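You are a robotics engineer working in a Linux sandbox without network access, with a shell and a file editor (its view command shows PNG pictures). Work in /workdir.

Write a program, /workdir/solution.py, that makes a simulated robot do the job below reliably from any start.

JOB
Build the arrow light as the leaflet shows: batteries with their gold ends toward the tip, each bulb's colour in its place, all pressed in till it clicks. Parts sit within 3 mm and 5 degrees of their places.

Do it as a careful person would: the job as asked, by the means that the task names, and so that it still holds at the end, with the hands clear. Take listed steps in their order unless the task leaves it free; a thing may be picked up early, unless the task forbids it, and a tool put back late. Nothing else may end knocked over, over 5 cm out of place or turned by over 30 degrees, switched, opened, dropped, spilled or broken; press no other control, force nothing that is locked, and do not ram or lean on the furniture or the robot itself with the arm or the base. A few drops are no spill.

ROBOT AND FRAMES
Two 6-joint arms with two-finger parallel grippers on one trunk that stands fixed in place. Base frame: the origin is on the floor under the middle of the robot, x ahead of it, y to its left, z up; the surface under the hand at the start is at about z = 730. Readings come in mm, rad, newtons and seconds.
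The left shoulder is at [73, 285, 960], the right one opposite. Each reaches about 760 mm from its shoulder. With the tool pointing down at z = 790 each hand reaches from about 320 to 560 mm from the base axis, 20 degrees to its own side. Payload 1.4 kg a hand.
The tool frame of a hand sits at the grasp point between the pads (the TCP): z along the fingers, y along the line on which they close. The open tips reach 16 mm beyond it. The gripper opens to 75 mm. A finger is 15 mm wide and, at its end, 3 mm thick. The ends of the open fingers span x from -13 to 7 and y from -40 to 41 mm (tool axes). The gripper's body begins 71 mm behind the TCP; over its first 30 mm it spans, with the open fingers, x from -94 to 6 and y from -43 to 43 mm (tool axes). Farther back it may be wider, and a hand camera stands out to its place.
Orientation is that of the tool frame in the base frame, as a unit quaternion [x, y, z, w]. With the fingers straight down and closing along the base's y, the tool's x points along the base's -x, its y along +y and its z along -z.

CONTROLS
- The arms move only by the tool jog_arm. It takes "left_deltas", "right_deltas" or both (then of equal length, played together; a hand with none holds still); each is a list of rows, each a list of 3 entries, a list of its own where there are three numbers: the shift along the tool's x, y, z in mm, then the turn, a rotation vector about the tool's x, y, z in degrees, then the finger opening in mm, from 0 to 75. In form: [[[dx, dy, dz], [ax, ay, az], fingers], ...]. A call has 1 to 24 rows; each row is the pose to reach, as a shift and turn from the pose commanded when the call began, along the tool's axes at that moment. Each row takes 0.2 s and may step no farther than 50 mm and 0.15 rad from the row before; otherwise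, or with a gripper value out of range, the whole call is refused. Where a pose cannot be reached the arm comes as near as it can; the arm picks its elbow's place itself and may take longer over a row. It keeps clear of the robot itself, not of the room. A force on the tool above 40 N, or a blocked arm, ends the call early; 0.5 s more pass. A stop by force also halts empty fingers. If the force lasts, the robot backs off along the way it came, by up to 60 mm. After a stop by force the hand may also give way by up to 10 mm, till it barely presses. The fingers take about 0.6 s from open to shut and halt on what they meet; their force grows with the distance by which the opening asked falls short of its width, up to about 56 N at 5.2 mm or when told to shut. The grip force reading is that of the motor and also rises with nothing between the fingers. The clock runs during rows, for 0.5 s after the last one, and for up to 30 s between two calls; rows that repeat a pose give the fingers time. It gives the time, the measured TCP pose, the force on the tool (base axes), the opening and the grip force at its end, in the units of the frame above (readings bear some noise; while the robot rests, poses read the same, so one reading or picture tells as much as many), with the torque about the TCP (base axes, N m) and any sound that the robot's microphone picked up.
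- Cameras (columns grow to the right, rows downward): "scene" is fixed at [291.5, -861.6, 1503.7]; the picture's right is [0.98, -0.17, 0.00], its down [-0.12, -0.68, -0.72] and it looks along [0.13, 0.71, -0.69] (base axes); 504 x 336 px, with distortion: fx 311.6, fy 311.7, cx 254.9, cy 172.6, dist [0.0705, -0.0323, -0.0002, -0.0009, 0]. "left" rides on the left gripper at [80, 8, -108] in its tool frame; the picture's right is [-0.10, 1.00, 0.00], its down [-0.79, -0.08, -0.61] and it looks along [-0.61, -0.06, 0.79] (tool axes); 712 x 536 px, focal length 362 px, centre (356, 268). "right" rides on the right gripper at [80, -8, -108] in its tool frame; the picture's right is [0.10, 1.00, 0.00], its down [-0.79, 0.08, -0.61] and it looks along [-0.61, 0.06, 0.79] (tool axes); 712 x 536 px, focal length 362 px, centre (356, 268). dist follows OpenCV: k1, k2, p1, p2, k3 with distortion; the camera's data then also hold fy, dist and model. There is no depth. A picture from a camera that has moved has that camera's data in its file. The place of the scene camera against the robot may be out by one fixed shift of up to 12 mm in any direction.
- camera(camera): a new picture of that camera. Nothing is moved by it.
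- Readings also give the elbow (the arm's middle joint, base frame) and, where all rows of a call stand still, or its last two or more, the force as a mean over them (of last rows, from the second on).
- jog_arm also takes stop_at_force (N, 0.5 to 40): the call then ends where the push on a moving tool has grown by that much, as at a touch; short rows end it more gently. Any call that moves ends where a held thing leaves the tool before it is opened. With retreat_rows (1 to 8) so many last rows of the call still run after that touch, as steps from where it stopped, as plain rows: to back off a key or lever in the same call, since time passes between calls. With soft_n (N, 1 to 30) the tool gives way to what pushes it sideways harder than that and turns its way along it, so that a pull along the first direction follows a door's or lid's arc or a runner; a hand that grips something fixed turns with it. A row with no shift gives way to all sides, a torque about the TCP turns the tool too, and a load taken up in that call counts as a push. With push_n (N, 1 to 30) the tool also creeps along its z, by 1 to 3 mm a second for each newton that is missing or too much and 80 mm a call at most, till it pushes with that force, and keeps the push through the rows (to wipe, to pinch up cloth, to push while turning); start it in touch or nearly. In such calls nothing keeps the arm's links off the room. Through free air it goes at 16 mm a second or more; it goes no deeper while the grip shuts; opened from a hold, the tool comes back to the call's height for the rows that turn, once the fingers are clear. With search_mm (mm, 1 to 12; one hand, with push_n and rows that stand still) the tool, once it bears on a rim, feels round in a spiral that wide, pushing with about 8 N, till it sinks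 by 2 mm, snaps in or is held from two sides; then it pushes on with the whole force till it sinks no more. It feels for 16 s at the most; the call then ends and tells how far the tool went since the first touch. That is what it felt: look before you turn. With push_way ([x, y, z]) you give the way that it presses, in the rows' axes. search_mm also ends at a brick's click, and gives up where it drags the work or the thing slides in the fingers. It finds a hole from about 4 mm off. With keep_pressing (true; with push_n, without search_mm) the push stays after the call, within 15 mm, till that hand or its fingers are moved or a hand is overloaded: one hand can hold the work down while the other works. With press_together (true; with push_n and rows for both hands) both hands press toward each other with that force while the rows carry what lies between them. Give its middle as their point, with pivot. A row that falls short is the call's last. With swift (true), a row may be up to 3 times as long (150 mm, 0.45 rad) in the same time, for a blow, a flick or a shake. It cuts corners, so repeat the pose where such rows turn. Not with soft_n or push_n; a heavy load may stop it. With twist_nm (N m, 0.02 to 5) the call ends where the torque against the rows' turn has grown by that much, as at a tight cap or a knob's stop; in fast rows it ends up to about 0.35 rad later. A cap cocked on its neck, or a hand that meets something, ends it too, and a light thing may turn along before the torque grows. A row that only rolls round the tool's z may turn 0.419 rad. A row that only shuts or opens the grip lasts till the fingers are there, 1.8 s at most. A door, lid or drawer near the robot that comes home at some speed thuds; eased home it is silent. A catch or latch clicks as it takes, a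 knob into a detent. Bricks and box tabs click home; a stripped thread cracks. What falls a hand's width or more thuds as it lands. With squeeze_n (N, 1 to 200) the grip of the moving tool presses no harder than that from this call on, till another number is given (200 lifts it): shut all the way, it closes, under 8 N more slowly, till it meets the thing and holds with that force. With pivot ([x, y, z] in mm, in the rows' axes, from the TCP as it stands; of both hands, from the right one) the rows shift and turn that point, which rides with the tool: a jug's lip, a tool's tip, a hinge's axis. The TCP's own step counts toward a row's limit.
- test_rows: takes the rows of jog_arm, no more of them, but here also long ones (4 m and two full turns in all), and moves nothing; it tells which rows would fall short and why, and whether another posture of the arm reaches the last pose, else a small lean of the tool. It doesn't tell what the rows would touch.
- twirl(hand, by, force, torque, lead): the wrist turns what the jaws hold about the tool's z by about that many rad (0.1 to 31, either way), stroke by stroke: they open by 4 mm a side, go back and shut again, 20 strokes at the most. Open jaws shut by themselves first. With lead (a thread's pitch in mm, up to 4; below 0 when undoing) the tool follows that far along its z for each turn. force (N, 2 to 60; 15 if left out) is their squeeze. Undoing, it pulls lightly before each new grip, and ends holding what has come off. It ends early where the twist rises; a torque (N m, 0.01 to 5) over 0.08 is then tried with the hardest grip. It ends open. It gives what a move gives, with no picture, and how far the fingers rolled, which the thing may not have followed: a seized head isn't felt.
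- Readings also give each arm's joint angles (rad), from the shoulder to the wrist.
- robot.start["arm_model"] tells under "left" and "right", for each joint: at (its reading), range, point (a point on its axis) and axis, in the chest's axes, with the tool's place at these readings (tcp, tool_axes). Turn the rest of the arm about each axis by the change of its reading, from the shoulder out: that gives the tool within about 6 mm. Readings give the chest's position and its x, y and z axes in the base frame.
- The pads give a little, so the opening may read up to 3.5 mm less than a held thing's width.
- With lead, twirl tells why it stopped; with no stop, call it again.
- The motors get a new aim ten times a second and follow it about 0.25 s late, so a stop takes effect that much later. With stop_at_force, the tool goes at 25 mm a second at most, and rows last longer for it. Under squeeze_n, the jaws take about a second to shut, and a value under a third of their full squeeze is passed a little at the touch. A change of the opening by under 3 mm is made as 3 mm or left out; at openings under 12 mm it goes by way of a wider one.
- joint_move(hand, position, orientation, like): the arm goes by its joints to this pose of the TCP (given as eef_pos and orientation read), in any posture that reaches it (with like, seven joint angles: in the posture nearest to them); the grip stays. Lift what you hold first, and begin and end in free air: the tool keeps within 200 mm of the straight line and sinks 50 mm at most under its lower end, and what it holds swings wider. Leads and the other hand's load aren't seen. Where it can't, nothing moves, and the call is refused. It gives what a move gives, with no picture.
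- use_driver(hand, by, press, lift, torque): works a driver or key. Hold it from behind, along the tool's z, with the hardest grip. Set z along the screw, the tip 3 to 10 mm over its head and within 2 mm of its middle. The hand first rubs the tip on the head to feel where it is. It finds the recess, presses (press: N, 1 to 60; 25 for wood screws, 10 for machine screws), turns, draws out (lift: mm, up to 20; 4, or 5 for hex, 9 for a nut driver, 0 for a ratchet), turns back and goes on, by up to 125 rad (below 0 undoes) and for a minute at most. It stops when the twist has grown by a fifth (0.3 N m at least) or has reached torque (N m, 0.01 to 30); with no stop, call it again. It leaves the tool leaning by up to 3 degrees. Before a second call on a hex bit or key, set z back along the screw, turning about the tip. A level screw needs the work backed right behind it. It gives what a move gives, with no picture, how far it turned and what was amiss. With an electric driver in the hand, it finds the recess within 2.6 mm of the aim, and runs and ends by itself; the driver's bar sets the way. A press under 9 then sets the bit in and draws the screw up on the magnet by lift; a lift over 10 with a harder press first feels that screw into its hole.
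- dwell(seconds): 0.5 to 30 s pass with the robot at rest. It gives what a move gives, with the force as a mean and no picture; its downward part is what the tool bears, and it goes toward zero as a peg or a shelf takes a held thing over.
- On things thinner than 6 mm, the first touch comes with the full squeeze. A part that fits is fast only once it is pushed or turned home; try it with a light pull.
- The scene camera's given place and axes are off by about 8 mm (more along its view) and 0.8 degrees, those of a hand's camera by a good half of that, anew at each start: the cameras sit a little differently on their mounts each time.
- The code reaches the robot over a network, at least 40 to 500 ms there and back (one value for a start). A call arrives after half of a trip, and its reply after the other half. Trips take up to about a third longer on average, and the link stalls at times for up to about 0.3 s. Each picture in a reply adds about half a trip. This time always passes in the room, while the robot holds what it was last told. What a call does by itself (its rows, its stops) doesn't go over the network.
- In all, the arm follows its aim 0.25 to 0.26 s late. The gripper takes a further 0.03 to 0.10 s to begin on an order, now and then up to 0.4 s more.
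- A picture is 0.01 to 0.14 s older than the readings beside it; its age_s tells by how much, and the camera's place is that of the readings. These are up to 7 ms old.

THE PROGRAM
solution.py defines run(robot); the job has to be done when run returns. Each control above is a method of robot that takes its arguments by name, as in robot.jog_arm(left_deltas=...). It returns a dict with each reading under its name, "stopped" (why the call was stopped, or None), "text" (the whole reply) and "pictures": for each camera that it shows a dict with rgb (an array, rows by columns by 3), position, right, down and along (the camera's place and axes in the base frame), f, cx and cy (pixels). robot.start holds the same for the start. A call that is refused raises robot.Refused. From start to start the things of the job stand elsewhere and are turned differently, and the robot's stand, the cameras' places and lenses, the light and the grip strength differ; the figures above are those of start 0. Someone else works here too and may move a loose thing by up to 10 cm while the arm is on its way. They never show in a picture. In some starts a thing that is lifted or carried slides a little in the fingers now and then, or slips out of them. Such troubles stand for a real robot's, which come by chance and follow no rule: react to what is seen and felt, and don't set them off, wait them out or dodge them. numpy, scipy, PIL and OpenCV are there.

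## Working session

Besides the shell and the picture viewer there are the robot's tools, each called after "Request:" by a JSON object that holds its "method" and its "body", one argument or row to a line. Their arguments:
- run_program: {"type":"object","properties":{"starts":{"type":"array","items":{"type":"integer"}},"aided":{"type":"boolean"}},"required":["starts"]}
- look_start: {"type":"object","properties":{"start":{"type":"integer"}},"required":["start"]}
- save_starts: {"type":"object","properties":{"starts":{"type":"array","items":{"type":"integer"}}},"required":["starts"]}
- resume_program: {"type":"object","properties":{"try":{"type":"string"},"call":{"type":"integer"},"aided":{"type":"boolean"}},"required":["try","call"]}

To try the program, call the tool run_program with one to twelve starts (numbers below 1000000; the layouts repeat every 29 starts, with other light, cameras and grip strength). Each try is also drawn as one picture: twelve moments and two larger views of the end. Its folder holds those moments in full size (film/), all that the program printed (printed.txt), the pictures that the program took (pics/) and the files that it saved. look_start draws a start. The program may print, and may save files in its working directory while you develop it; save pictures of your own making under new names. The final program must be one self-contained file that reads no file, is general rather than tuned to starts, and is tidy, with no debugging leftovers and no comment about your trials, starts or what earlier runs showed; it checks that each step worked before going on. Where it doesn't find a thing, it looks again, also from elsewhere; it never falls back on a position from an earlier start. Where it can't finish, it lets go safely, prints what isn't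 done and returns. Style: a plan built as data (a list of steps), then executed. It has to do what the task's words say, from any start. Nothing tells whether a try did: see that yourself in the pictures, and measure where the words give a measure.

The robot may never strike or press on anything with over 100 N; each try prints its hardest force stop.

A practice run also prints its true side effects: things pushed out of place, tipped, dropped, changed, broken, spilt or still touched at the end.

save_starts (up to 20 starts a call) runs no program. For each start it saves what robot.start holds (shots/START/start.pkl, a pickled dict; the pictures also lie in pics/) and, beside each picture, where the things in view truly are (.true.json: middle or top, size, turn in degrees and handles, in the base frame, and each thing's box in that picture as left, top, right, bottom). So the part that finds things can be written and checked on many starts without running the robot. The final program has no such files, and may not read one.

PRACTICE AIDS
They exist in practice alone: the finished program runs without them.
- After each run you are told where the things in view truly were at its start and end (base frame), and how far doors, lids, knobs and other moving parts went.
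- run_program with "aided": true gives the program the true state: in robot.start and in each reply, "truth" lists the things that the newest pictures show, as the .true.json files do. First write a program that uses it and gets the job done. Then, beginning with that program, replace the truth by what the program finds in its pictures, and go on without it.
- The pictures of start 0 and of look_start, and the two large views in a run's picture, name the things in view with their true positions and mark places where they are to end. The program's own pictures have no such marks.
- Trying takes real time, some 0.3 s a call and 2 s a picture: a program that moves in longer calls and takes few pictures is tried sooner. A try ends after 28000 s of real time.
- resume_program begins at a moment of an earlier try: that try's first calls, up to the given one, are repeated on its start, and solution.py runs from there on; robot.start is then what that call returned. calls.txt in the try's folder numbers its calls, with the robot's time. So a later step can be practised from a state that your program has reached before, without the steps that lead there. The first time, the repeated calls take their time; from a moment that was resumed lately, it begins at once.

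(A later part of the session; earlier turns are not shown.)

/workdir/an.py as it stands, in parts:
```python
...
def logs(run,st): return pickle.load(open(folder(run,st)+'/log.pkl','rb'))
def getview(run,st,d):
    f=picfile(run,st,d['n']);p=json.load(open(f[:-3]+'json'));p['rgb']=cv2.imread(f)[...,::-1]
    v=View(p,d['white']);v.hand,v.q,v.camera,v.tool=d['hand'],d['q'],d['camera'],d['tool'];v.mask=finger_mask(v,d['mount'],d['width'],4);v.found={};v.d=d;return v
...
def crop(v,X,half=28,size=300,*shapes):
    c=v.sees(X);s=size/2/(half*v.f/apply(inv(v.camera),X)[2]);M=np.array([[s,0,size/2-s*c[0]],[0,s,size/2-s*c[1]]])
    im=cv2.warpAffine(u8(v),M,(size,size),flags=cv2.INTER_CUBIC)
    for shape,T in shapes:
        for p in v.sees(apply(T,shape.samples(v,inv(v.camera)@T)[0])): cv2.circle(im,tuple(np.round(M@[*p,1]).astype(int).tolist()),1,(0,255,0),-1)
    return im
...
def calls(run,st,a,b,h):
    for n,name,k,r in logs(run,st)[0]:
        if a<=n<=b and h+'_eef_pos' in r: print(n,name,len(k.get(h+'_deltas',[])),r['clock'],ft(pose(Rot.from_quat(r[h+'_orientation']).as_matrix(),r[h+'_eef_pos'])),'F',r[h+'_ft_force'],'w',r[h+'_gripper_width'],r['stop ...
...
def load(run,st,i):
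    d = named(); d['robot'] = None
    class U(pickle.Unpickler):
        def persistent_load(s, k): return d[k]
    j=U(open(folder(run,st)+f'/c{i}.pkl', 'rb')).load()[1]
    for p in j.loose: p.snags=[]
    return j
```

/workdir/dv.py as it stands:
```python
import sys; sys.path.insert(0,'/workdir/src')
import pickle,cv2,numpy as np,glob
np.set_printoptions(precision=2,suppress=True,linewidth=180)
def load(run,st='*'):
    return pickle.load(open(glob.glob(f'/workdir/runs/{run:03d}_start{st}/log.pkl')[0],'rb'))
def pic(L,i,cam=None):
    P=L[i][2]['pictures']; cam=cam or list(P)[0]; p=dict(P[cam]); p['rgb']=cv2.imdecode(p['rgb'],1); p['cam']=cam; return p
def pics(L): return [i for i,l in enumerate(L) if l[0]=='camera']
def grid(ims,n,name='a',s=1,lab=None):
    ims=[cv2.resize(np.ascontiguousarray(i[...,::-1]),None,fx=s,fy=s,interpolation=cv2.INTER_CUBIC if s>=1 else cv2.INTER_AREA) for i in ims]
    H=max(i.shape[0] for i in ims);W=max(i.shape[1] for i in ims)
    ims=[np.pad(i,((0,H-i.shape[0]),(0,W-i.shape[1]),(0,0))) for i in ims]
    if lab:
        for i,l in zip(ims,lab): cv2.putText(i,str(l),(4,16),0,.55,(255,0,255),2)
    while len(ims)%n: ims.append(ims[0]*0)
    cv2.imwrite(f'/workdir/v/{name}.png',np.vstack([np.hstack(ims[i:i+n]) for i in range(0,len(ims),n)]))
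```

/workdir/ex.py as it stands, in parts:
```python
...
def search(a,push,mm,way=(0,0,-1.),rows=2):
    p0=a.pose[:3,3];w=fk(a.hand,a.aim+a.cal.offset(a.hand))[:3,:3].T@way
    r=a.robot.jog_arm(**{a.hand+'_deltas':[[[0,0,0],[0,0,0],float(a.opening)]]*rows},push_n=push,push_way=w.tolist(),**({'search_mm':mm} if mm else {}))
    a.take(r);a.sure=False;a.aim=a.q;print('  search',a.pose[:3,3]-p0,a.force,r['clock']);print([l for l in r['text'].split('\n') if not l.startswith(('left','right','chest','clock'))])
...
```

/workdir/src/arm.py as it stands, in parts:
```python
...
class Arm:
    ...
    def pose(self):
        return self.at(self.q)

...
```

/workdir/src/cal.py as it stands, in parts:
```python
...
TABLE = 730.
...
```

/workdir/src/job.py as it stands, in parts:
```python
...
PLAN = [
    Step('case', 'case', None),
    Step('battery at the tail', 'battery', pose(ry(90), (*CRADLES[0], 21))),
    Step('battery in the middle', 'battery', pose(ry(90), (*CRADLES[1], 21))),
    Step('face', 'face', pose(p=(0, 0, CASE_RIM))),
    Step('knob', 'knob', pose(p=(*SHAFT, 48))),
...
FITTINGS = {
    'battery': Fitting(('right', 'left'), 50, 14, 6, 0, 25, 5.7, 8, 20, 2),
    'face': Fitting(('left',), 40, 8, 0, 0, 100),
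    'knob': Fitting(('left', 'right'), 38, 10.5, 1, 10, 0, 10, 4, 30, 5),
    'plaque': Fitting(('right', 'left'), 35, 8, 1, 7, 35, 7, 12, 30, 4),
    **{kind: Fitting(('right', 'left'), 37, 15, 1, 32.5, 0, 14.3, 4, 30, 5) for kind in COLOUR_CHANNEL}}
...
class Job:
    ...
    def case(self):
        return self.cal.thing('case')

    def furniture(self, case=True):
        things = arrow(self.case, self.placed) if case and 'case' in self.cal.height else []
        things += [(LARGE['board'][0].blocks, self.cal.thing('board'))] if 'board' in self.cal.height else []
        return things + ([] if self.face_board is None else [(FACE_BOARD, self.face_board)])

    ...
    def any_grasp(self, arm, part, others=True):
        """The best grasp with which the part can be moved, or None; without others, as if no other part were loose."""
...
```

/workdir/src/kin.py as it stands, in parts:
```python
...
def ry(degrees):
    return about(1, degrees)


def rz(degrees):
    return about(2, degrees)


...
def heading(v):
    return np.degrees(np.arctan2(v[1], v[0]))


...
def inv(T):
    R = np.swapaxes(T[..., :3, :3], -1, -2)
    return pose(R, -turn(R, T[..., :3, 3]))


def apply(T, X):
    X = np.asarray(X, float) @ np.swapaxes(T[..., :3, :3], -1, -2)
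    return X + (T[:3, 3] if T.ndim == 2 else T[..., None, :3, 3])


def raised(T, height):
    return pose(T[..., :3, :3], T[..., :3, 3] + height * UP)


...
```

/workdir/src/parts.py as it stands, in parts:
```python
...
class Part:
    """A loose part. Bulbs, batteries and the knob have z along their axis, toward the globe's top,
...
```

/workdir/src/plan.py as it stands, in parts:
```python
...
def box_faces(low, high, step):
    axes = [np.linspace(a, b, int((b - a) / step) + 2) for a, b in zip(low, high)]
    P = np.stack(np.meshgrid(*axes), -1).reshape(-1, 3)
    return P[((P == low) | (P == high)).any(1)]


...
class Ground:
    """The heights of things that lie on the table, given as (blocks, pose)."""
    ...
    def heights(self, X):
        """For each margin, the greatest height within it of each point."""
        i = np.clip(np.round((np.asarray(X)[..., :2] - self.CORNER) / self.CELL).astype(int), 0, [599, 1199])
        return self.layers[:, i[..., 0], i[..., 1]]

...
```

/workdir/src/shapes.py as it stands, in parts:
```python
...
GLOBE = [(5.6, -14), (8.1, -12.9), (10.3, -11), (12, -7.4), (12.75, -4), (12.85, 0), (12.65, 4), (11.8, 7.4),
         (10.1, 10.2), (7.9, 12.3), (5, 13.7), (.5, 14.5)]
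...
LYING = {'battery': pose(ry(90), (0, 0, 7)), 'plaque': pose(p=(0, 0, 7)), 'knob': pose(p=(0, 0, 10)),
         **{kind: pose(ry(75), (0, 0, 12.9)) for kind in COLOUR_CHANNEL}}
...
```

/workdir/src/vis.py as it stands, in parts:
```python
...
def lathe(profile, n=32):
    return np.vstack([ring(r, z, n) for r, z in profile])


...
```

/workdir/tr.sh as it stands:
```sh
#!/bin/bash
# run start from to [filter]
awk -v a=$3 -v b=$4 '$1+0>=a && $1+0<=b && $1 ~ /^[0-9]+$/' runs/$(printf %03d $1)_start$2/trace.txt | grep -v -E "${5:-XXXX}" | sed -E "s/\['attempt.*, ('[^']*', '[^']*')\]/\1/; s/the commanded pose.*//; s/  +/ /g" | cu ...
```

```bash
cd /workdir && ./tr.sh 36 55 107 135 "reach |height_over" | head -40; grep -n "CRADLES" src/*.py; sed -n 1,120p src/shapes.py
```

```text
 109 261 look r ['case'] (371.0,19.9,-36.1) err[-1. 0.9 0. ] dyaw-0.1
 109 261 feel w13.0 [ 1.6 -0.2 8.9] z[0.99, -0.01, -0.1] x[0.1, -0.02, 0.99] err[1.1 0.3 3.1]
 109 261 lower [294.8 75.4 766. ] lean6 roll1 yaw143
 110 265 lower h6.3 off[-0.1 1.9] F[-0.2 -1.2 3.5] search False
 111 265 look r ['case'] (370.6,20.0,-36.1) err[-1.4 1. 0. ] dyaw-0.1
 111 265 feel w13.0 [ 1.7 -0. 8.3] z[1.0, -0.0, -0.07] x[0.07, -0.02, 1.0] err[0.9 0.3 2.8]
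 111 265 miss [0.8 4.2 7.8] turn [ 0.9 1.2 -0.3]
 111 265 lower [294.3 71.4 765.4] lean6 roll1 yaw144
 112 269 lower h9.2 off[1.1 5.9] F[-0.1 -0.3 5.2] search False
 113 269 look r ['case'] (370.7,19.9,-36.1) err[-1.3 0.9 0. ] dyaw-0.1
 113 269 feel w13.0 [ 1.7 -0. 8.3] z[1.0, 0.0, -0.07] x[0.07, -0.02, 1.0] err[0.8 0.5 2.8]
 113 269 miss [0.6 3.5 7.8] turn [0.9 1.3 0.1]
 113 269 lower [294.4 68.4 765.4] lean6 roll1 yaw143
 114 273 lower h6.2 off[1.5 5.2] F[ 0.2 -0.2 -0.2] search False
 115 273 look r ['case'] (370.4,20.2,-36.1) err[-1.6 1.2 0. ] dyaw-0.1
 115 273 feel w13.0 [ 1.2 0.1 12.5] z[0.99, 0.0, 0.16] x[-0.16, -0.01, 0.99] err[-0.5 0.9 -1.2]
 115 273 miss [ 0.7 -0.3 1.8] turn [ 8.8 12.1 -0.5]
 118 278 look r ['case'] (370.3,19.9,-36.0) err[-1.7 0.9 0. ] dyaw0.0
 118 278 feel w13.0 [-0.6 -0. 12.8] z[1.0, 0.01, 0.04] x[-0.04, -0.01, 1.0] err[-1.6 1.8 -1.1]
 118 278 lower [294.7 75. 769.8] lean-2 roll1 yaw145
 119 283 lower h7.9 off[0.7 5.5] F[-0.1 -0.6 4.4] search False
 120 283 look r ['case'] (370.2,20.1,-36.0) err[-1.8 1.1 0. ] dyaw-0.0
 120 283 feel w13.0 [-1.4 0. 12.4] z[1.0, 0.0, -0.02] x[0.02, -0.01, 1.0] err[-2.3 2.7 -1.1]
 120 283 miss [-0.9 5.6 6.9] turn [-2.1 -2.9 0.3]
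 120 283 lower [295.3 67.2 769.4] lean-3 roll1 yaw144
 121 286 lower h6.8 off[0.7 4.8] F[0.9 0.6 3.1] search False
 122 286 look r ['case'] (370.2,20.2,-36.0) err[-1.8 1.2 0. ] dyaw-0.0
 122 286 feel w13.0 [-2. 0.1 13.1] z[1.0, -0.0, -0.02] x[0.02, -0.02, 1.0] err[-2.8 3.2 -2. ]
 122 286 miss [-0.4 -1. 5. ] turn [-2.1 -2.9 0.4]
 122 286 lower [295.9 68.9 770.2] lean-3 roll1 yaw144
 123 290 push (9,) {'search_mm': 5}
 124 297 # STOP stopped in row 3 (right hand): it sank and bears again, or is held from two sides; 
 125 298 lower h-1.3 off[0.2 2.9] F[-0.2 -0.3 -0.2] search True
 126 298 look r ['case'] (370.8,19.5,-36.1) err[-1.2 0.5 0. ] dyaw-0.1
 126 298 feel w13.0 [0.1 0.1 9.1] z[0.98, -0.0, -0.21] x[0.21, -0.02, 0.98] err[-0.3 1. 1.1]
 126 298 miss [ 0.4 -1.5 2.1] turn [ -9.5 -13. -0.4]
 129 304 look r ['case'] (371.1,19.1,-36.1) err[-0.9 0.1 0. ] dyaw-0.1
 129 304 feel w13.0 [1.1 0.2 8.5] z[0.97, -0.01, -0.24] x[0.23, -0.02, 0.97] err[ 0.6 -0.2 1.3]
 129 304 lower [296.5 73.9 765.5] lean14 roll1 yaw143
 130 308 lower h6.5 off[1.8 5.7] F[0.3 0.2 0.7] search False
src/job.py:13:    Step('battery at the tail', 'battery', pose(ry(90), (*CRADLES[0], 21))),
src/job.py:14:    Step('battery in the middle', 'battery', pose(ry(90), (*CRADLES[1], 21))),
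src/shapes.py:5:CRADLES = [(-93.5, 0), (-35.5, 0)]
src/shapes.py:42:    shape.blocks += [at_height(oblong((u + du, dv), 3, 1.5), 21.4) for u, _ in CRADLES for du in (-13, 13) for dv in (-9.2, 9.2)]
# ---------------------------------------------------------------- the kit (mm; x toward the arrow's tip)

ARROW = np.array([[-142.5, -55], [27.5, -55], [27.5, -100], [142.5, 0], [27.5, 100], [27.5, 55], [-142.5, 55]])
SOCKETS = [(u, v) for u in (-114.5, -64.5, -14.5) for v in (33, -33)] + [(49.5, 52), (49.5, -52), (105.5, 0)]
CRADLES = [(-93.5, 0), (-35.5, 0)]
SHAFT = (52.5, 0)
PEGS = [(-99.5, 0), (-29.5, 0)]
HOLDERS = [(-110 + 55 * i, -80) for i in range(5)] + [(-82.5 + 55 * i, -28) for i in range(4)]
CASE_RIM, SOCKET_TOP, FACE_PLATE, FACE_RIM, BOARD_TOP, HOLDER_TOP = 34., 42., 4., 18., 9., 23.6


def oblong(at, half_x, half_y):
    return np.array(at) + np.array([[-1, -1], [1, -1], [1, 1], [-1, 1]]) * [half_x, half_y]


def add_sockets(shape):
    for at in SOCKETS:
        shape.circle(at, 6., SOCKET_TOP - .55, -1, GREY)
        shape.circle(at, 9.55, SOCKET_TOP, 1, GREY)
        shape.post(at, 9.5, 0, SOCKET_TOP - .6)


def add_face(shape, z):
    shape.wall(ARROW, 3, z, z + FACE_RIM)
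    shape.prism(ARROW[[0, 1, 5, 6]], z, z + FACE_PLATE)
    shape.prism(ARROW[2:5], z, z + FACE_PLATE)
    shape.outline(ARROW, z + FACE_RIM, 1, TEAL)
    shape.outline(inset(ARROW, 3), z + FACE_RIM, -1, GREY)
    shape.outline(ARROW, z, 1, TEAL)


def case_shape():
    shape = Shape()
    shape.wall(ARROW, 3, 0, CASE_RIM)
    shape.outline(ARROW, CASE_RIM, 0, GREY)
    shape.outline(inset(ARROW, 3), CASE_RIM, -1, GREY)
    shape.outline(ARROW, .8, -1, GREY)
    add_sockets(shape)
    shape.circle(SHAFT, 8, 38.3, 1, GREY)
    shape.post(SHAFT, 8, 0, 38)
    shape.blocks += [ring(3, 48, 8, SHAFT), at_height(ARROW[[0, 1, 5, 6]], 10)]
    shape.blocks += [at_height(oblong((u + du, dv), 3, 1.5), 21.4) for u, _ in CRADLES for du in (-13, 13) for dv in (-9.2, 9.2)]
    return shape


def face_shape():
    shape = Shape()
    add_face(shape, 0)
    for at in SOCKETS:
        shape.circle(at, 10.1, FACE_PLATE, -1, TEAL)
    shape.circle(SHAFT, 8.55, FACE_PLATE, -1, TEAL)
    return shape


def closed_shape():
    shape = Shape()
    add_face(shape, CASE_RIM)
    shape.wall(ARROW, 3, 0, CASE_RIM)
    shape.outline(ARROW, .8, -1, GREY)
    add_sockets(shape)
    return shape


def board_shape():
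    shape = Shape()
    shape.outline(oblong((0, 0), 145, 110), BOARD_TOP, 1, YELLOW, 7.)
    for at in HOLDERS:
        shape.circle(at, 6.3, HOLDER_TOP, -1, GREY)
        shape.circle(at, 10.9, HOLDER_TOP, 0, GREY)
        shape.post(at, 10.9, 0, HOLDER_TOP - .2)
    shape.blocks += [at_height(oblong((0, 0), 145, 110), BOARD_TOP)] + [ring(3.5, 16, 8, (u, 30)) for u in (50, 120)]
    shape.blocks += [at_height(oblong((u, 30), 16, 11), 20) for u in (-100, -25)]
    return shape


GLOBE = [(5.6, -14), (8.1, -12.9), (10.3, -11), (12, -7.4), (12.75, -4), (12.85, 0), (12.65, 4), (11.8, 7.4),
         (10.1, 10.2), (7.9, 12.3), (5, 13.7), (.5, 14.5)]
STEM = [(4.4, -32.5), (5.6, -31.3), (5.6, -14)]
STEM_BLOCKS = [lathe([(5.6, z - 6), (5.6, z)], 12) for z in (-14, -20, -26)]
BATTERY = [(7, -25), (7, 24)]
KNOB = [(10.55, -10), (10.55, 7), (9.7, 9.6)]
LETTERS = [(-34.5, -7.5, -34.5, 7.5, 1.6), (-21.9, -7.5, -18, 3, 1.55), (-10.4, -7.5, -14.2, 3, 1.55), (-5.05, -7.5, -5.05, 7.5, 1.6),
           (5.6, -7.5, 1.9, -1.8, 1.55), (9, 6.55, 21, 6.55, 1.25), (15.1, -7.5, 15.1, 5, 1.6), (29.4, -7.5, 29.4, -1.5, 1.6),
           (27.7, 2, 24.3, 7.3, 1.5), (31.1, 2, 34.5, 7.3, 1.5), (-32.5, 6.55, -27.5, 6.55, 1.25), (-3, 6.55, 2, 6.55, 1.25)]


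def plaque_shape():
    shape = Shape()
    for s in (-1, 1):
        shape.line((-47, 14 * s, 7), (47, 14 * s, 7), (0, 0, 0), ANY, 4.)
        shape.line((52 * s, -9, 7), (52 * s, 9, 7), (0, 0, 0), ANY, 2.)
        for x0, y0, x1, y1, half in LETTERS:
            side = s * np.cross([0, 0, 1], unit([x1 - x0, y1 - y0, 0]))
            shape.line((x0, y0, 7) - half * side, (x1, y1, 7) - half * side, side, RED, 2.)
    shape.blocks = [np.vstack([at_height(oblong((x, 0), 13, 14), z) for z in (-7, 7)]) for x in (-39, -13, 13, 39)]
    return shape


def knob_shape():
    ends = Shape()
    ends.circle((0, 0), 7.3, 10, 1, GREY, 24)
    ends.circle((0, 0), 3.9, -10, -1, GREY, 24)
    ends.post((0, 0), 9.7, -9.9, 9.9)
    return Body([(lathe(KNOB), GREY, -1)], edges=ends)


COLOUR_CHANNEL = {'red': RED, 'yellow': YELLOW, 'blue': BLUE}
SHAPES = {'battery': Body([(lathe([(7, 10), BATTERY[1]]), YELLOW, 1), (lathe([BATTERY[0], (7, 10)]), BLUE, 1)], 10),
          'face': face_shape(), 'plaque': plaque_shape(), 'knob': knob_shape(),
          **{kind: Body([(lathe(GLOBE), channel, 1), (lathe(STEM), ANY, 0)], -14) for kind, channel in COLOUR_CHANNEL.items()}}
GLOBES = {kind: Body([(lathe(GLOBE), channel, 1)]) for kind, channel in COLOUR_CHANNEL.items()}
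FACE_BOARD = [at_height(oblong((0, 0), 155, 115), BOARD_TOP), at_height(oblong((0, 0), 125, 50), 21)]
CASE_FOOT = at_height(np.vstack([a + np.outer(np.linspace(0, 1, 14), b - a) * size + a * (size - 1)
                                 for a, b in zip(ARROW, np.roll(ARROW, -1, 0)) for size in (1, .66, .33)]), 3)
ROUND = ('battery', 'knob', *COLOUR_CHANNEL)
LYING = {'battery': pose(ry(90), (0, 0, 7)), 'plaque': pose(p=(0, 0, 7)), 'knob': pose(p=(0, 0, 10)),
         **{kind: pose(ry(75), (0, 0, 12.9)) for kind in COLOUR_CHANNEL}}
FEET = {'battery': [(0, 0, z) for z in (0, -12, 12, -23, 23)], 'knob': [(0, 0, 0)],
        'plaque': [(0, 0, 0)] + [(x, y, 0) for x in (-48, -24, 0, 24, 48) for y in (-11, 11)],
        **{kind: [(0, 0, z) for z in (0, -18, -24, -30)] for kind in COLOUR_CHANNEL}}
```

```bash
cd /workdir && cat > t53.py <<'E'
exec(open('an.py').read())
ims=[]
for d in logs(36,55)[1]:
    if 89<=d['n']<=130:
        v=getview(36,55,d); X=(d['things']['case']@PLAN[1].seat)[:3,3]
        im=crop(v,X,50,370); cv2.putText(im,str(d['n']),(5,20),0,.6,(255,255,0),2); ims.append(im)
grid(ims[:16],4)
E
python3 t53.py
```

```text
(no output)
```

View /workdir/v/a.png

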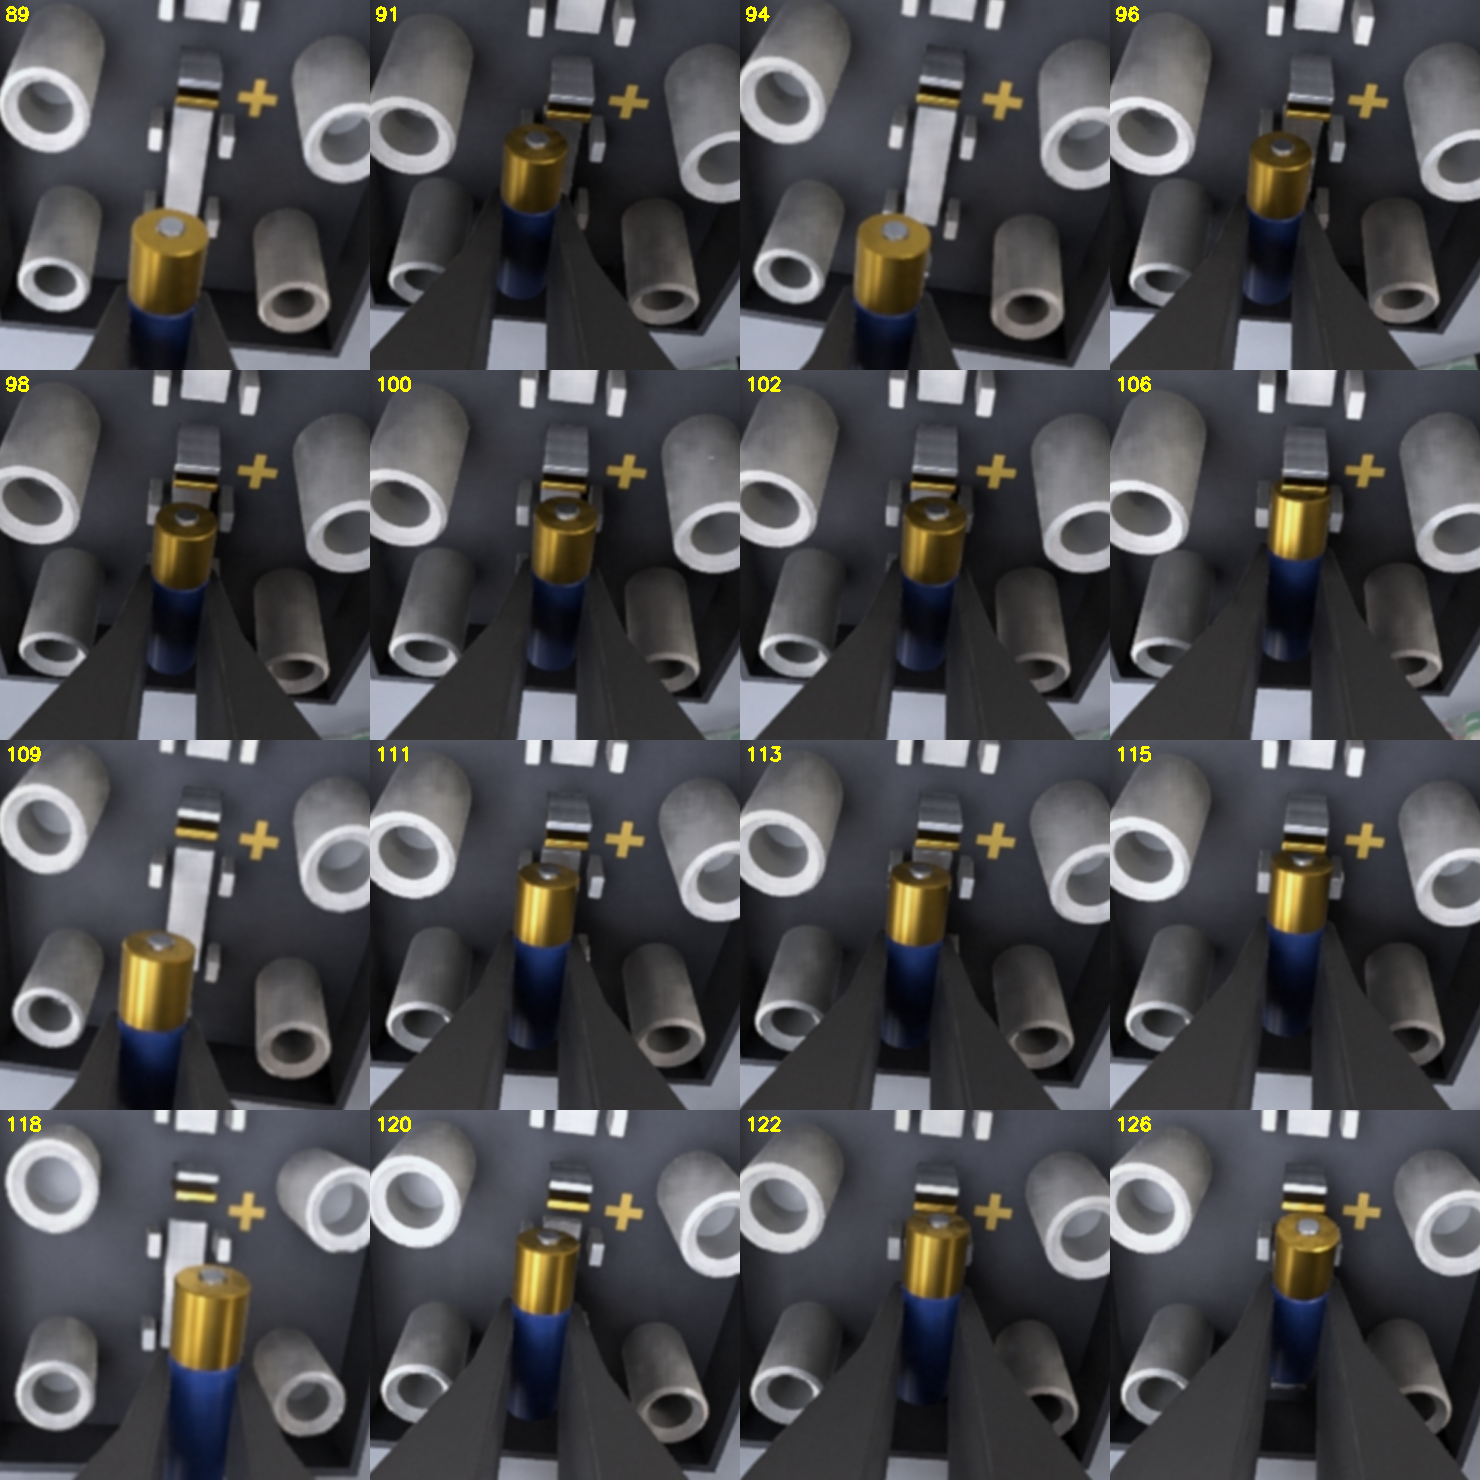

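```bash
cd /workdir && cat > t54.py <<'E'
import re,glob,numpy as np
num=r'-?\d+\.?\d*(?:e-?\d+)?'
rows=[];seqs=[]
for f in sorted(glob.glob('runs/03[1346]_start*/trace.txt')):
    step=None;cur=[];L=open(f).read().split('\n');yaw=None
    for l in L:
        if '========' in l:
            if cur: seqs.append((f,step,cur))
            cur=[];step=l.split('======== ')[1].split(' cpu')[0]
        if not step or 'battery' not in step: continue
        if ' look ' in l and 'err' in l:
            yaw=float(re.search(r'\((.*?)\)',l).group(1).split(',')[2]); ce=np.array(re.findall(num,l.split('err[')[1].split(']')[0]),float)
        if ' feel ' in l:
            fe=np.array(re.findall(num,l.split('err[')[1].split(']')[0]),float) if 'err[' in l else np.full(3,np.nan)
            G=np.array(re.findall(num,l.split('[')[1].split(']')[0]),float); gz=float(l.split(' z[')[1].split(',')[0])
        if re.search(r' lower h',l): h=float(re.search(r'lower h('+num+')',l).group(1)); se='True' in l
        if ' miss ' in l:
            m=np.array(re.findall(num,l.split('miss ')[1]),float); a=np.radians(yaw); R=np.array([[np.cos(a),np.sin(a)],[-np.sin(a),np.cos(a)]])
            cur.append((int(l.split()[0]),*(R@m[:2]),m[2],h,(R@m[3:5])[1],*(R@(fe-ce)[:2]),fe[2],G[2],gz,se))
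    if cur: seqs.append((f,step,cur))
print(np.bincount([len(s[2]) for s in seqs]))
np.set_printoptions(precision=1,suppress=True,linewidth=150)
A=np.array([r for s in seqs for r in s[2]],float)
print('n along across up felt pitch | err along across up | Gz gz search')
for s in seqs:
    if len(s[2])>=6:
        print(s[0][5:-10],s[1]); print(np.array(s[2],float)[:,:])
for sg in (1,-1):
    B=A[np.sign(A[:,10])==sg]; print(sg,len(B),np.nanmean(B[:,6:9],0),np.nanstd(B[:,6:9],0))
ok=(np.abs(A[:,2])<1.6)&(A[:,11]==0)
for lo in np.arange(-4,4,.5):
    t=A[:,1]-A[:,6]
    m=ok&(A[:,1]>=lo)&(A[:,1]<lo+.5); m2=ok&(t>=lo)&(t<lo+.5); good=(A[:,4]<4)&(np.abs(A[:,5])<5)
    print(lo,'measured',good[m].sum(),m.sum(),' true',good[m2].sum(),m2.sum())
E
python3 t54.py
```

```text
[ 0 35 20 10  6  2  3  3  0  0  1  0  1  2  1]
n along across up felt pitch | err along across up | Gz gz search
033_start1 2 battery in the middle
[[136.   -2.2  -1.5   8.6   9.    1.1  -0.3  -0.2   0.6   9.   -1.    0. ]
 [138.    1.1  -1.5   7.6   9.6   1.3  -1.2  -0.3   1.5   8.6  -1.    0. ]
 [140.    1.2   1.2   7.4  10.1   1.3  -1.   -0.5   1.4   8.8  -1.    0. ]
 [142.    1.    3.1   7.4   9.4   1.2  -0.3  -0.7   1.4   8.6  -1.    0. ]
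 [144.   -2.3  -0.2   9.3  10.9   1.3  -0.9  -1.    1.3   8.4  -1.    0. ]
 [147.   -4.2  -0.4   3.1   2.8  -8.7  -5.   -0.6   3.1   7.   -1.    1. ]
 [176.    0.7   0.3   0.2   0.6   2.1   0.7  -0.5   0.2   9.6  -1.    0. ]]
033_start17 2 battery in the middle
[[260.   -3.6   0.1   2.4   1.7  -8.2  -2.8  -0.6   2.4   7.9  -1.    0. ]
 [265.    2.6  -3.2  11.7  12.5  -2.4  -3.8  -0.7   3.6   7.1  -1.    0. ]
 [267.   -0.5   2.2  12.1  14.3  -2.6  -4.2  -0.6   4.1   6.6  -1.    0. ]
 [269.   -0.5   0.4  11.9  14.4  -3.1  -3.2  -0.6   3.9   6.8  -1.    0. ]
 [271.   -0.4   0.3  11.7  14.2  -3.1  -3.1  -0.5   3.7   6.9  -1.    0. ]
 [300.   -0.2   0.2   1.    0.7   0.2   0.2   0.3  -0.    9.4  -1.    0. ]]
033_start20 2 battery in the middle
[[145.    2.2   2.    5.9   7.   -1.7   0.1   0.3  -0.1   9.3  -1.    0. ]
 [148.   -3.8  -3.9   3.4   3.8  -9.5  -2.8   0.3   1.4   8.1  -1.    0. ]
 [153.    3.6   2.    8.1  12.3  15.3  -0.7  -0.    0.    9.9  -1.    0. ]
 [161.   -1.2   1.3   1.4  -1.5  -0.6   0.4  -0.3  -4.6  13.4  -1.    0. ]
 [262.    1.8   0.4   5.9   6.1   0.2  -2.2  -0.2  -1.1   8.2   0.9   0. ]
 [264.    0.2  -1.6   6.    6.    0.9  -2.8  -0.2  -1.    8.    0.9   0. ]
 [266.    0.1   1.1   8.5   6.4   3.   -2.   -0.6   1.5   5.6   0.9   0. ]
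 [268.    0.1   0.3   9.    9.    2.9  -1.7  -0.    3.    5.1   0.9   0. ]
 [270.    0.   -2.1   8.4   9.7   2.4  -2.2  -0.1   2.4   5.5   0.9   0. ]
 [273.   -1.6   1.5   4.9   3.2   4.9  -1.5   0.3   4.9   3.3   0.9   1. ]
 [308.   -0.9   2.1   5.7   5.8   2.7   1.1  -0.2   1.7   7.8   1.    0. ]
 [310.   -0.9  -0.4   5.9   7.3   3.1   1.6   0.2   1.9   7.4   1.    0. ]
 [313.    0.4   0.4   1.    3.3   3.7   0.7   0.7   2.    8.    1.    0. ]]
033_start23 1 battery at the tail
[[121.   -3.4  -1.2   5.1   6.6  -0.4   1.3  -0.3   1.1   8.8   1.    0. ]
 [123.   -0.    0.2   5.2   6.2   2.5   0.8  -0.4   2.2   8.1   1.    0. ]
 [125.    0.   -0.4   5.6   6.9   3.4   1.7  -0.3   2.6   7.7   1.    0. ]
 [127.   -0.1   0.4   5.6   7.6   3.6   1.5  -0.9   2.6   7.6   1.    0. ]
 [129.    0.4  -2.1   5.5   7.5   3.8   1.5  -1.4   2.5   7.5   1.    0. ]
 [133.    0.3   0.7   0.1   2.4   5.4   0.3  -0.5   2.2   8.3   1.    1. ]]
034_start16 1 battery at the tail
[[106.    0.7   2.5   7.4   8.7   0.2  -1.4   0.    0.3  11.   -1.    0. ]
 [108.    0.2  -0.7   7.5   8.7   0.5  -0.7   0.1   1.5  10.7  -1.    0. ]
 [110.    0.2  -2.7   7.4   9.4   0.1  -1.    0.4   1.4  10.8  -1.    0. ]
 [112.    0.    4.3   7.6   9.4   0.   -1.    0.2   1.6  10.4  -1.    0. ]
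 [114.   -0.1  -1.9   7.6   9.    0.1  -1.5  -0.2   1.6  10.3  -1.    0. ]
 [118.   -3.5  -0.3   1.5   2.3 -17.9  -3.8  -0.3   1.5   9.7  -1.    1. ]
 [123.    1.3   3.6  12.3  13.3  -1.1  -3.9   0.2   3.2   8.8  -1.    0. ]
 [125.    4.4  -1.    8.8  14.8   5.5  -0.1  -0.2  -0.2  11.7  -1.    0. ]
 [127.    3.9  -1.3   9.3  10.8   5.9   0.3  -0.    0.4  11.2  -1.    0. ]
 [130.   -0.3   1.1   0.8   1.9   5.3  -0.9  -0.3   0.8  11.   -1.    0. ]]
034_start16 2 battery in the middle
[[188.   -3.   -0.4   8.2   7.7  -3.2  -1.9  -0.2   1.2   8.7  -1.    0. ]
 [191.   -3.9   0.    3.2   2.2  -6.7  -3.7  -0.3   2.2   7.2  -1.    0. ]
 [193.    0.   -1.2  10.1  11.4  -6.7  -4.5  -0.1   3.1   6.7  -1.    0. ]
 [195.    1.2   3.   10.2  12.1  -6.8  -4.8  -0.5   3.2   6.5  -1.    0. ]
 [197.    0.2   0.2  10.3  12.9  -6.7  -4.4  -0.2   3.3   6.3  -1.    0. ]
 [201.   -0.2   0.1   9.4   9.7  -9.5  -4.2  -0.9   3.5   6.2  -1.    1. ]
 [233.   -3.2  -0.2   2.    1.3  -6.6  -2.8  -0.5   2.    8.1  -1.    0. ]]
034_start7 2 battery in the middle
[[182.   -3.9   0.2   2.6   0.6 -10.2  -3.6   0.1   2.6  10.8  -1.    0. ]
 [187.    0.8   0.4  11.5  12.   -2.9  -3.3  -0.1   2.5  10.9  -1.    0. ]
 [189.   -0.6   0.6   9.7  12.1  -6.   -3.3  -0.2   2.8  11.   -1.    0. ]
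 [192.   -4.6   0.2   5.2   3.9  -4.4  -4.4   0.1   5.2   9.1  -1.    0. ]
 [194.   -4.9   0.3   6.1   6.   -3.9  -5.4  -0.3   6.1   8.5  -1.    0. ]
 [198.   -4.2  -0.3   0.2   1.9  -5.   -4.   -0.3   5.3   9.1  -0.9   1. ]]
034_start9 2 battery in the middle
[[159.   -3.    0.3   6.8   7.7  -8.2  -1.5  -1.3  -0.2  10.6  -1.    0. ]
 [164.    1.6  -1.1  12.   12.5   0.4  -3.1  -1.    1.9   8.6  -1.    0. ]
 [166.    0.8  -1.9  12.9  14.7   0.9  -3.1  -1.2   2.9   7.9  -1.    0. ]
 [168.    0.2   1.6  -1.2   5.4  17.5  -0.6  -0.4  -2.2  12.2  -1.    0. ]
 [174.   -1.7   0.6   1.7  -1.8 -19.8  -1.6  -0.8  -0.4  10.   -1.    0. ]
 [204.   -1.9   0.    6.8   7.7   1.4   0.4  -1.1  -0.3  10.3  -1.    0. ]
 [207.   -4.1  -0.1   3.3   1.6  -7.   -4.6  -0.7   3.4   7.2  -1.    0. ]
 [209.   -0.7  -1.1  10.   11.5  -6.8  -4.   -1.3   3.    7.3  -1.    0. ]
 [211.    0.    1.1  10.2  12.7  -6.7  -4.3  -1.    3.2   7.1  -1.    0. ]
 [213.   -0.1   0.8  10.3  12.9  -6.5  -4.4  -1.3   3.3   6.9  -1.    0. ]
 [217.    0.7   0.   10.1  12.2  -7.7  -4.7  -0.5   4.2   6.7  -1.    1. ]
 [247.    1.   -0.2  -0.7   0.2   1.3  -0.1   0.   -0.7  10.9  -1.    0. ]]
036_start31 1 battery at the tail
[[ 93.   -3.1   1.6   6.1   5.4   4.2   1.5   0.8   2.1   7.3   1.    0. ]
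 [ 96.    2.    0.3   3.6   3.6   3.4   1.7   1.2   3.7   6.5   1.    0. ]
 [ 99.    2.   -0.    3.5   4.    3.4   1.7   0.7   3.5   6.2   1.    0. ]
 [101.    1.1   0.9   6.    8.1   4.1   1.4   0.9   3.    6.6   1.    0. ]
 [103.   -0.6  -1.3   6.    8.4   3.9   1.5   1.1   3.    6.9   1.    0. ]
 [107.   -1.4   0.5   4.5   5.9   4.1   1.1   0.7   2.6   7.5   1.    1. ]
 [112.   -1.7   0.6   5.1   5.9   1.   -0.6   1.    1.1   8.7   1.    0. ]
 [114.   -2.5   0.    4.6   6.9   1.9  -0.5   1.    0.5   9.2   1.    0. ]
 [117.   -1.6   0.7   3.6   2.4  14.9  -2.6   0.8   1.6   7.9   0.9   0. ]
 [148.   -1.    0.3   4.1   6.2  -0.5  -0.5   1.6   0.1   9.8   1.    0. ]
 [151.    0.4   0.6  -0.4   2.3  11.9   0.1   1.3  -0.3  11.    1.    0. ]
 [158.   -1.9   1.7   9.    8.6  16.3  -4.6   0.7  -0.1  10.2   1.    0. ]
 [164.    0.6   2.2   2.1   2.8   1.9  -4.3   0.6  -0.9   9.6   0.9   0. ]
 [213.   -0.3  -0.5   1.    2.3   0.1  -0.6   0.3   1.   10.9  -1.    0. ]]
036_start51 2 battery in the middle
[[160.   -3.6  -0.1   8.2   9.1   1.2  -0.1  -0.3   0.2   9.6  -1.    0. ]
 [163.   -4.4  -0.4   3.7   1.3  -7.5  -3.7  -0.5   3.8   6.7  -1.    0. ]
 [165.   -0.6  -0.7   9.8  11.3  -8.1  -4.2  -0.5   2.7   7.   -1.    0. ]
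 [170.   -3.8  -0.2   8.2   9.2   1.4   0.4   0.3   0.1   9.5  -1.    0. ]
 [173.   -4.3  -0.2   3.4   1.5  -8.   -3.7  -0.3   3.4   6.8  -1.    0. ]
 [177.   -2.   -0.7   5.7   8.6 -17.   -2.9  -0.7   1.8   8.1  -0.9   1. ]
 [209.   -4.6  -1.4   4.2  -0.3  -6.9  -4.6  -0.6   4.2   6.3  -1.    0. ]]
036_start55 1 battery at the tail
[[ 91.   -0.1   6.8   7.6   6.4   0.7   1.2   0.7   1.5   9.5   1.    0. ]
 [ 96.   -1.8   5.4   7.9   7.    1.    2.1   0.9   1.9   8.7   1.    0. ]
 [ 98.   -1.4   1.4   8.    9.5   1.    1.7   1.2   2.    8.6   1.    0. ]
 [100.    0.5  -1.1   7.6   9.1   1.2   1.8   1.2   2.6   8.6   1.    0. ]
 [102.    0.4  -0.9   7.7   9.2   1.4   1.8   1.2   2.7   8.6   1.    0. ]
 [106.    1.5   0.6   2.6   4.2   9.2   1.8   0.9   2.7   9.    1.    1. ]
 [111.   -1.8   3.9   7.8   6.3   1.5   2.3   0.8   2.8   8.3   1.    0. ]
 [113.   -1.6   3.2   7.8   9.2   1.6   1.9   0.9   2.8   8.3   1.    0. ]
 [115.    0.7   0.2   1.8   6.2  15.    1.1   0.4  -1.2  12.5   1.    0. ]
 [120.   -4.    4.    6.9   7.9  -3.6  -1.3   1.   -1.1  12.4   1.    0. ]
 [122.    0.3  -1.    5.    6.8  -3.6  -2.    1.   -2.   13.1   1.    0. ]
 [126.    1.2  -1.    2.1  -1.3 -16.1   0.4   0.9   1.1   9.1   1.    1. ]
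 [131.   -0.4   6.8   8.6   6.5   0.5   2.    1.1   2.6   7.8   1.    0. ]]
1 102 [-0.1  0.2  1.3] [1.8 0.7 1.8]
-1 138 [-1.2 -0.1  0.8] [1.8 0.5 1.8]
-4.0 measured 2 10  true 0 3
-3.5 measured 0 7  true 0 3
-3.0 measured 1 3  true 0 3
-2.5 measured 2 10  true 0 6
-2.0 measured 0 11  true 1 12
-1.5 measured 3 7  true 0 10
-1.0 measured 2 15  true 6 15
-0.5 measured 17 27  true 20 33
0.0 measured 14 29  true 28 39
0.5 measured 11 16  true 6 11
1.0 measured 5 14  true 1 5
1.5 measured 4 13  true 0 4
2.0 measured 0 4  true 0 11
2.5 measured 0 1  true 0 4
3.0 measured 0 0  true 0 2
3.5 measured 0 1  true 0 2
```

```bash
cd /workdir && ./tr.sh 36 55 131 150 "reach |height_over" | head -24; cat > t53.py <<'E'
exec(open('an.py').read())
ims=[]
for d in logs(36,55)[1]:
    if 131<=d['n']<=150:
        v=getview(36,55,d); X=(d['things']['case']@PLAN[1].seat)[:3,3]
        im=crop(v,X,60,370); cv2.putText(im,str(d['n']),(5,20),0,.6,(255,255,0),2); ims.append(im)
grid(ims[:4],4)
calls(36,55,129,137,'right')
E
python3 t53.py; sed -n '/^def fit(/,/^def [a-z_]*(.*XXXX/p' src/vis.py | head -75
```

```text
 131 308 look r ['case'] (370.6,19.9,-36.1) err[-1.4 0.9 0. ] dyaw-0.1
 131 308 feel w13.0 [ 1.1 -0. 7.8] z[0.97, -0.0, -0.23] x[0.23, -0.02, 0.97] err[0.8 0.6 2.6]
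 131 308 miss [3.7 5.7 8.6] turn [0.3 0.4 0. ]
 134 313 look r ['case'] (370.4,19.7,-36.0) err[-1.6 0.7 0. ] dyaw-0.0
 134 313 feel w13.0 [ 1.4 -0.1 8. ] z[0.97, -0.0, -0.25] x[0.25, -0.02, 0.97] err[ 0.2 -0.1 2.1]
 134 313 lower [295.4 74.4 765.1] lean15 roll1 yaw144
 135 315 # STOP stopped in row 7 (right hand): the held thing left the tool; 
 135 315 FAILED stopped in row 7 (right hand): the held thing left the tool; 
 135 315 recover held True width 0.0
 136 316 drop_it 
 141 323 look r ['case'] (370.5,19.7,-36.0) err[-1.5 0.7 0. ] dyaw-0.0
 144 327 look r ['case'] (370.5,19.8,-36.0) err[-1.5 0.8 0. ] dyaw-0.0
 144 327 inspect battery [287.2 68. 748.7] ax[-0.57, -0.82, 0.09] flat=False s39 err[-0.8 2. -1.3]
 144 327 neighbour_in_the_way battery [287.2 68. 748.7] ax[-0.57, -0.82, 0.09] flat=False s39
 144 327 FAILED no way to take the battery 'new:2449', 'neighbour_in_the_way:2099'
 144 327 recover held False width 11.9
 147 336 look r ['case'] (370.8,19.3,-36.1) err[-1.2 0.3 0. ] dyaw-0.1
 150 340 look r ['case'] (370.6,19.5,-36.0) err[-1.4 0.5 0. ] dyaw-0.0
 150 340 inspect battery [287.1 67.7 748.8] ax[-0.56, -0.82, 0.11] flat=False s41 err[-0.9 1.7 -1.2]
 150 340 neighbour_in_the_way battery [287.1 67.7 748.8] ax[-0.56, -0.82, 0.11] flat=False s41
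 150 340 FAILED no way to take the battery 'new:2449', 'neighbour_in_the_way:2099'
 150 340 recover held False width 11.9
130 jog_arm 14 307.9 [292.9  88.4 777.5] lean16 roll-1 yaw144 F [0.3, 0.2, 0.7] w 13.0  
132 jog_arm 7 310.9 [291.9  85.9 795.8] lean16 roll-1 yaw143 F [0.1, -0.1, -1.4] w 13.0  
133 jog_arm 5 312.7 [290.5  84.  813.3] lean16 roll-1 yaw143 F [0.8, 0.5, -1.4] w 13.0  
135 jog_arm 15 315.0 [291.   86.  793.9] lean17 roll-1 yaw144 F [0.1, 0.3, 0.1] w 0.0 stopped in row 7 (right hand): the held thing left the tool; the commanded pose is now the measured one 
136 joint_move 0 315.9 [290.5  86.2 793.6] lean17 roll-1 yaw144 F [-0.2, 0.8, 0.5] w 0.0  
137 jog_arm 4 317.7 [290.1  86.2 793.8] lean17 roll-1 yaw144 F [0.1, 0.3, 0.3] w 11.9  
def fit(sights, shape, T, doubt, reaches=(8, 8, 5, 5, 3, 3, 2, 2)):
    """Fits a thing's pose to the edges in sights, a list of (view, pose of its camera).

    doubt is the inverse covariance of the first guess T. Gives the pose, the share and the number of
    samples that lie on edges, and what the pictures alone say as an inverse covariance."""
    first = T
    for reach in reaches:
        parts = [edge_equations(view, shape, inv(C) @ T, reach) for view, C in sights]
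        H, g = sum(p[0] for p in parts), sum(p[1] for p in parts)
        T = nudge(T, np.linalg.solve(H + doubt, 1.3 * g + doubt @ gap(T, first)))
    hits = np.concatenate([p[2] for p in parts])
    return T, hits.mean() if len(hits) else 0., int(hits.sum()), H


def spread(turn, shift):
    """Inverse covariance from the spreads of the turn (degrees) and of the shift (mm)."""
    return np.diag(np.r_[np.radians(turn) * np.ones(3), shift * np.ones(3)] ** -2.)


def outer_spread(T, turns, shifts):
    """The same for a thing at T, with the spreads given about and along the axes of T's outer frame."""
    R = np.kron(np.eye(2), T[:3, :3])
    return R.T @ spread(turns, shifts) @ R


def lathe(profile, n=32):
    return np.vstack([ring(r, z, n) for r, z in profile])


class Body:
    """A thing that is seen by its silhouette: one or two convex parts as (points, channel, sign).

    sign tells whether the channel is higher (1) or lower (-1) inside; the second part lies below
    the level z = split and the first above it."""

    def __init__(self, parts, split=0., edges=None):
        self.parts, self.split, self.edges = parts, split, edges
        self.blocks = [part[0] for part in parts]

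    def hulls(self, view, T):
        out = []
        for P, _, _ in self.parts:
            px = view.pixels(apply(T, P))
            order = cv2.convexHull(px.astype(np.float32), returnPoints=False)[:, 0]
            out.append((P[order], px[order]))
        return out

    def samples(self, view, T):
        hulls, out = self.hulls(view, T), []
        front = int(inv(T)[2, 3] < self.split)
        for k, ((P, px), (_, channel, sign)) in enumerate(zip(hulls, self.parts)):
            step = np.roll(px, -1, 0) - px
            lengths = np.maximum(np.linalg.norm(step, axis=1), 1e-9)
            ends = np.cumsum(lengths)
            s = np.linspace(0, ends[-1], int(np.clip(ends[-1] / 3, 12, 120)), endpoint=False)
            i = np.minimum(np.searchsorted(ends, s), len(P) - 1)
            Q = P[i] + (1 - (ends[i] - s) / lengths[i])[:, None] * (np.roll(P, -1, 0)[i] - P[i])
            at, inward = view.pixels(apply(T, Q)), unit(np.c_[-step[i, 1], step[i, 0]])
            ok, channels, signs = view.free(at), np.full(len(Q), channel), np.full(len(Q), sign)
            if len(hulls) > 1:
                depth = depth_inside(hulls[1 - k][1], at)
                over = (depth > 1.5) & (k == front)
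                ok &= over | (depth < -1.5)
                channels[over], signs[over] = (channel, sign) if k == 0 else (self.parts[0][1], -self.parts[0][2])
            out.append((Q[ok], (inward * np.where(signs < 0, -1, 1)[:, None])[ok], signs[ok] != 0, channels[ok]))
        if self.edges is not None:
            out.append(self.edges.samples(view, T))
        return tuple(np.concatenate(column) for column in zip(*out))

    def patch(self, view, T):
        """Where the picture should show each part."""
        image = np.zeros(view.mask.shape, np.uint8)
        layers = list(enumerate(self.hulls(view, T), 1))
        for k, (_, px) in layers[::1 if inv(T)[2, 3] < self.split else -1]:
            cv2.fillConvexPoly(image, np.round(np.clip(px, -2000, 2000) * 8).astype(np.int32), k, shift=3)
```

View /workdir/v/a.png

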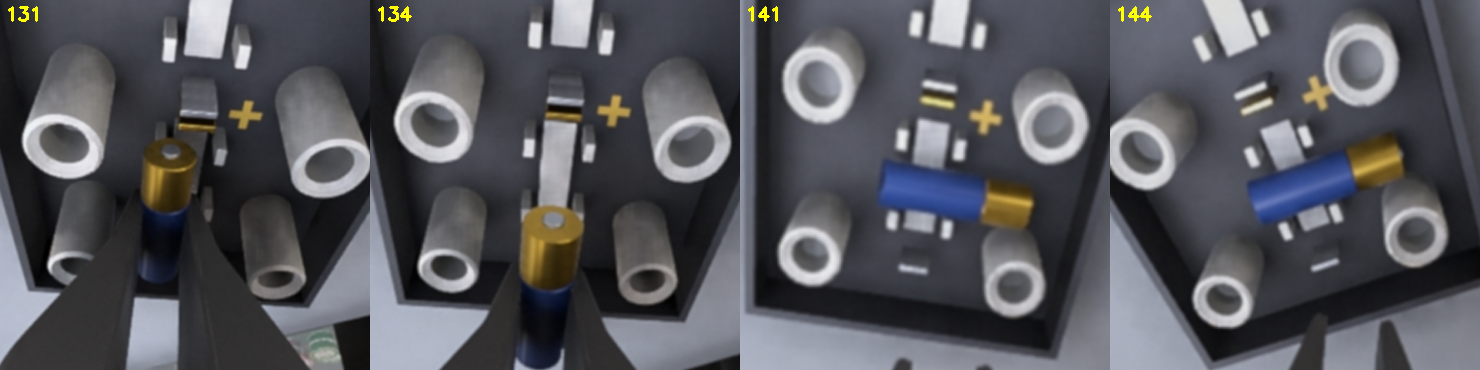

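```bash
cd /workdir && cat > t55.py <<'E'
exec(open('an.py').read())
import time
from multiprocessing import Pool
def dense(kind):
    if kind=='battery': return lathe([(7,z) for z in np.linspace(-25,25,14)],16)
    if kind=='plaque': return box_faces((-52,-14,-7),(52,14,7),4)
    if kind=='knob': return lathe([(10.5,z) for z in np.linspace(-10,10,6)],16)
    return lathe(GLOBE+[(5.6,z) for z in (-18,-23,-28,-32)],16)
def sample(a):
    run,st,i,seed=a
    rng=np.random.default_rng(seed); j=load(run,st,i); j.loose=[]; step=PLAN[i]; kind=step.kind; g=Ground(j.furniture()); D=dense(kind)
    while True:
        at=(j.case@step.seat)[:3,3]+rng.normal(0,22,3)
        P=pose(rz(rng.uniform(0,360)),(at[0],at[1],0))@LYING[kind]
        if kind=='knob' and rng.random()<.6: P=P@pose(ry(90))
        X=apply(P,D); up=(g.heights(X)[0]-X[:,2]).max(); P=raised(P,up)
        if TABLE+5<up<TABLE+(14.5 if kind=='battery' else 39): break
    t=time.time(); arm=j.arms[FITTINGS[kind].hands[0]]; gr=j.any_grasp(arm,Part(kind,P))
    return kind,bool(gr),gr.cost if gr else 0,time.time()-t,(inv(j.case)@P)[:3,3].round(),round(heading((inv(j.case)@P)[:2,2]))
if __name__=='__main__':
  for steps in eval(sys.argv[1]):
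    jobs=[(run,st,i,k*100+st+i) for k in range(int(sys.argv[2])) for run,st in ((36,31),(36,34),(36,51)) for i in steps]
    R=Pool(2).map(sample,jobs,1)
    print(steps,np.mean([r[1] for r in R]).round(2),len(R),'time',np.mean([r[3] for r in R]).round(1),np.max([r[3] for r in R]).round(1),[(r[4].tolist(),r[5]) for r in R if not r[1]][:8],flush=True)
E
time python3 t55.py "[(1,2),(4,),(5,),(6,8,9,10),(11,12,13,14)]" 5; grep -n "FINGER_THICK =" src/*.py
```

```text
(1, 2) 0.5 30 time 2.9 7.1 [([-91.0, 16.0, 17.0], 69), ([-88.0, 14.0, 17.0], -103), ([-95.0, -12.0, 17.0], -94), ([-35.0, 21.0, 17.0], 81), ([-93.0, 15.0, 17.0], -95), ([-90.0, -16.0, 17.0], -73), ([-35.0, 8.0, 17.0], -95), ([-80.0, 23.0, 17.0], 133)]
(4,) 1.0 15 time 0.1 0.2 []
(5,) 1.0 15 time 0.5 0.6 []
(6, 8, 9, 10) 0.97 60 time 0.9 4.2 [([-157.0, 17.0, 51.0], -101), ([3.0, 9.0, 52.0], -104)]
(11, 12, 13, 14) 0.98 60 time 1.0 2.2 [([-124.0, 69.0, 51.0], -156)]
src/cal.py:7:FINGER_THICK = [(2.85, 14), (4.4, 5), (6.1, -5), (7.5, -12), (10.6, -20), (13.9, -28), (17.5, -36)]
real	1m56.267s
user	3m34.579s
sys	0m2.301s
```

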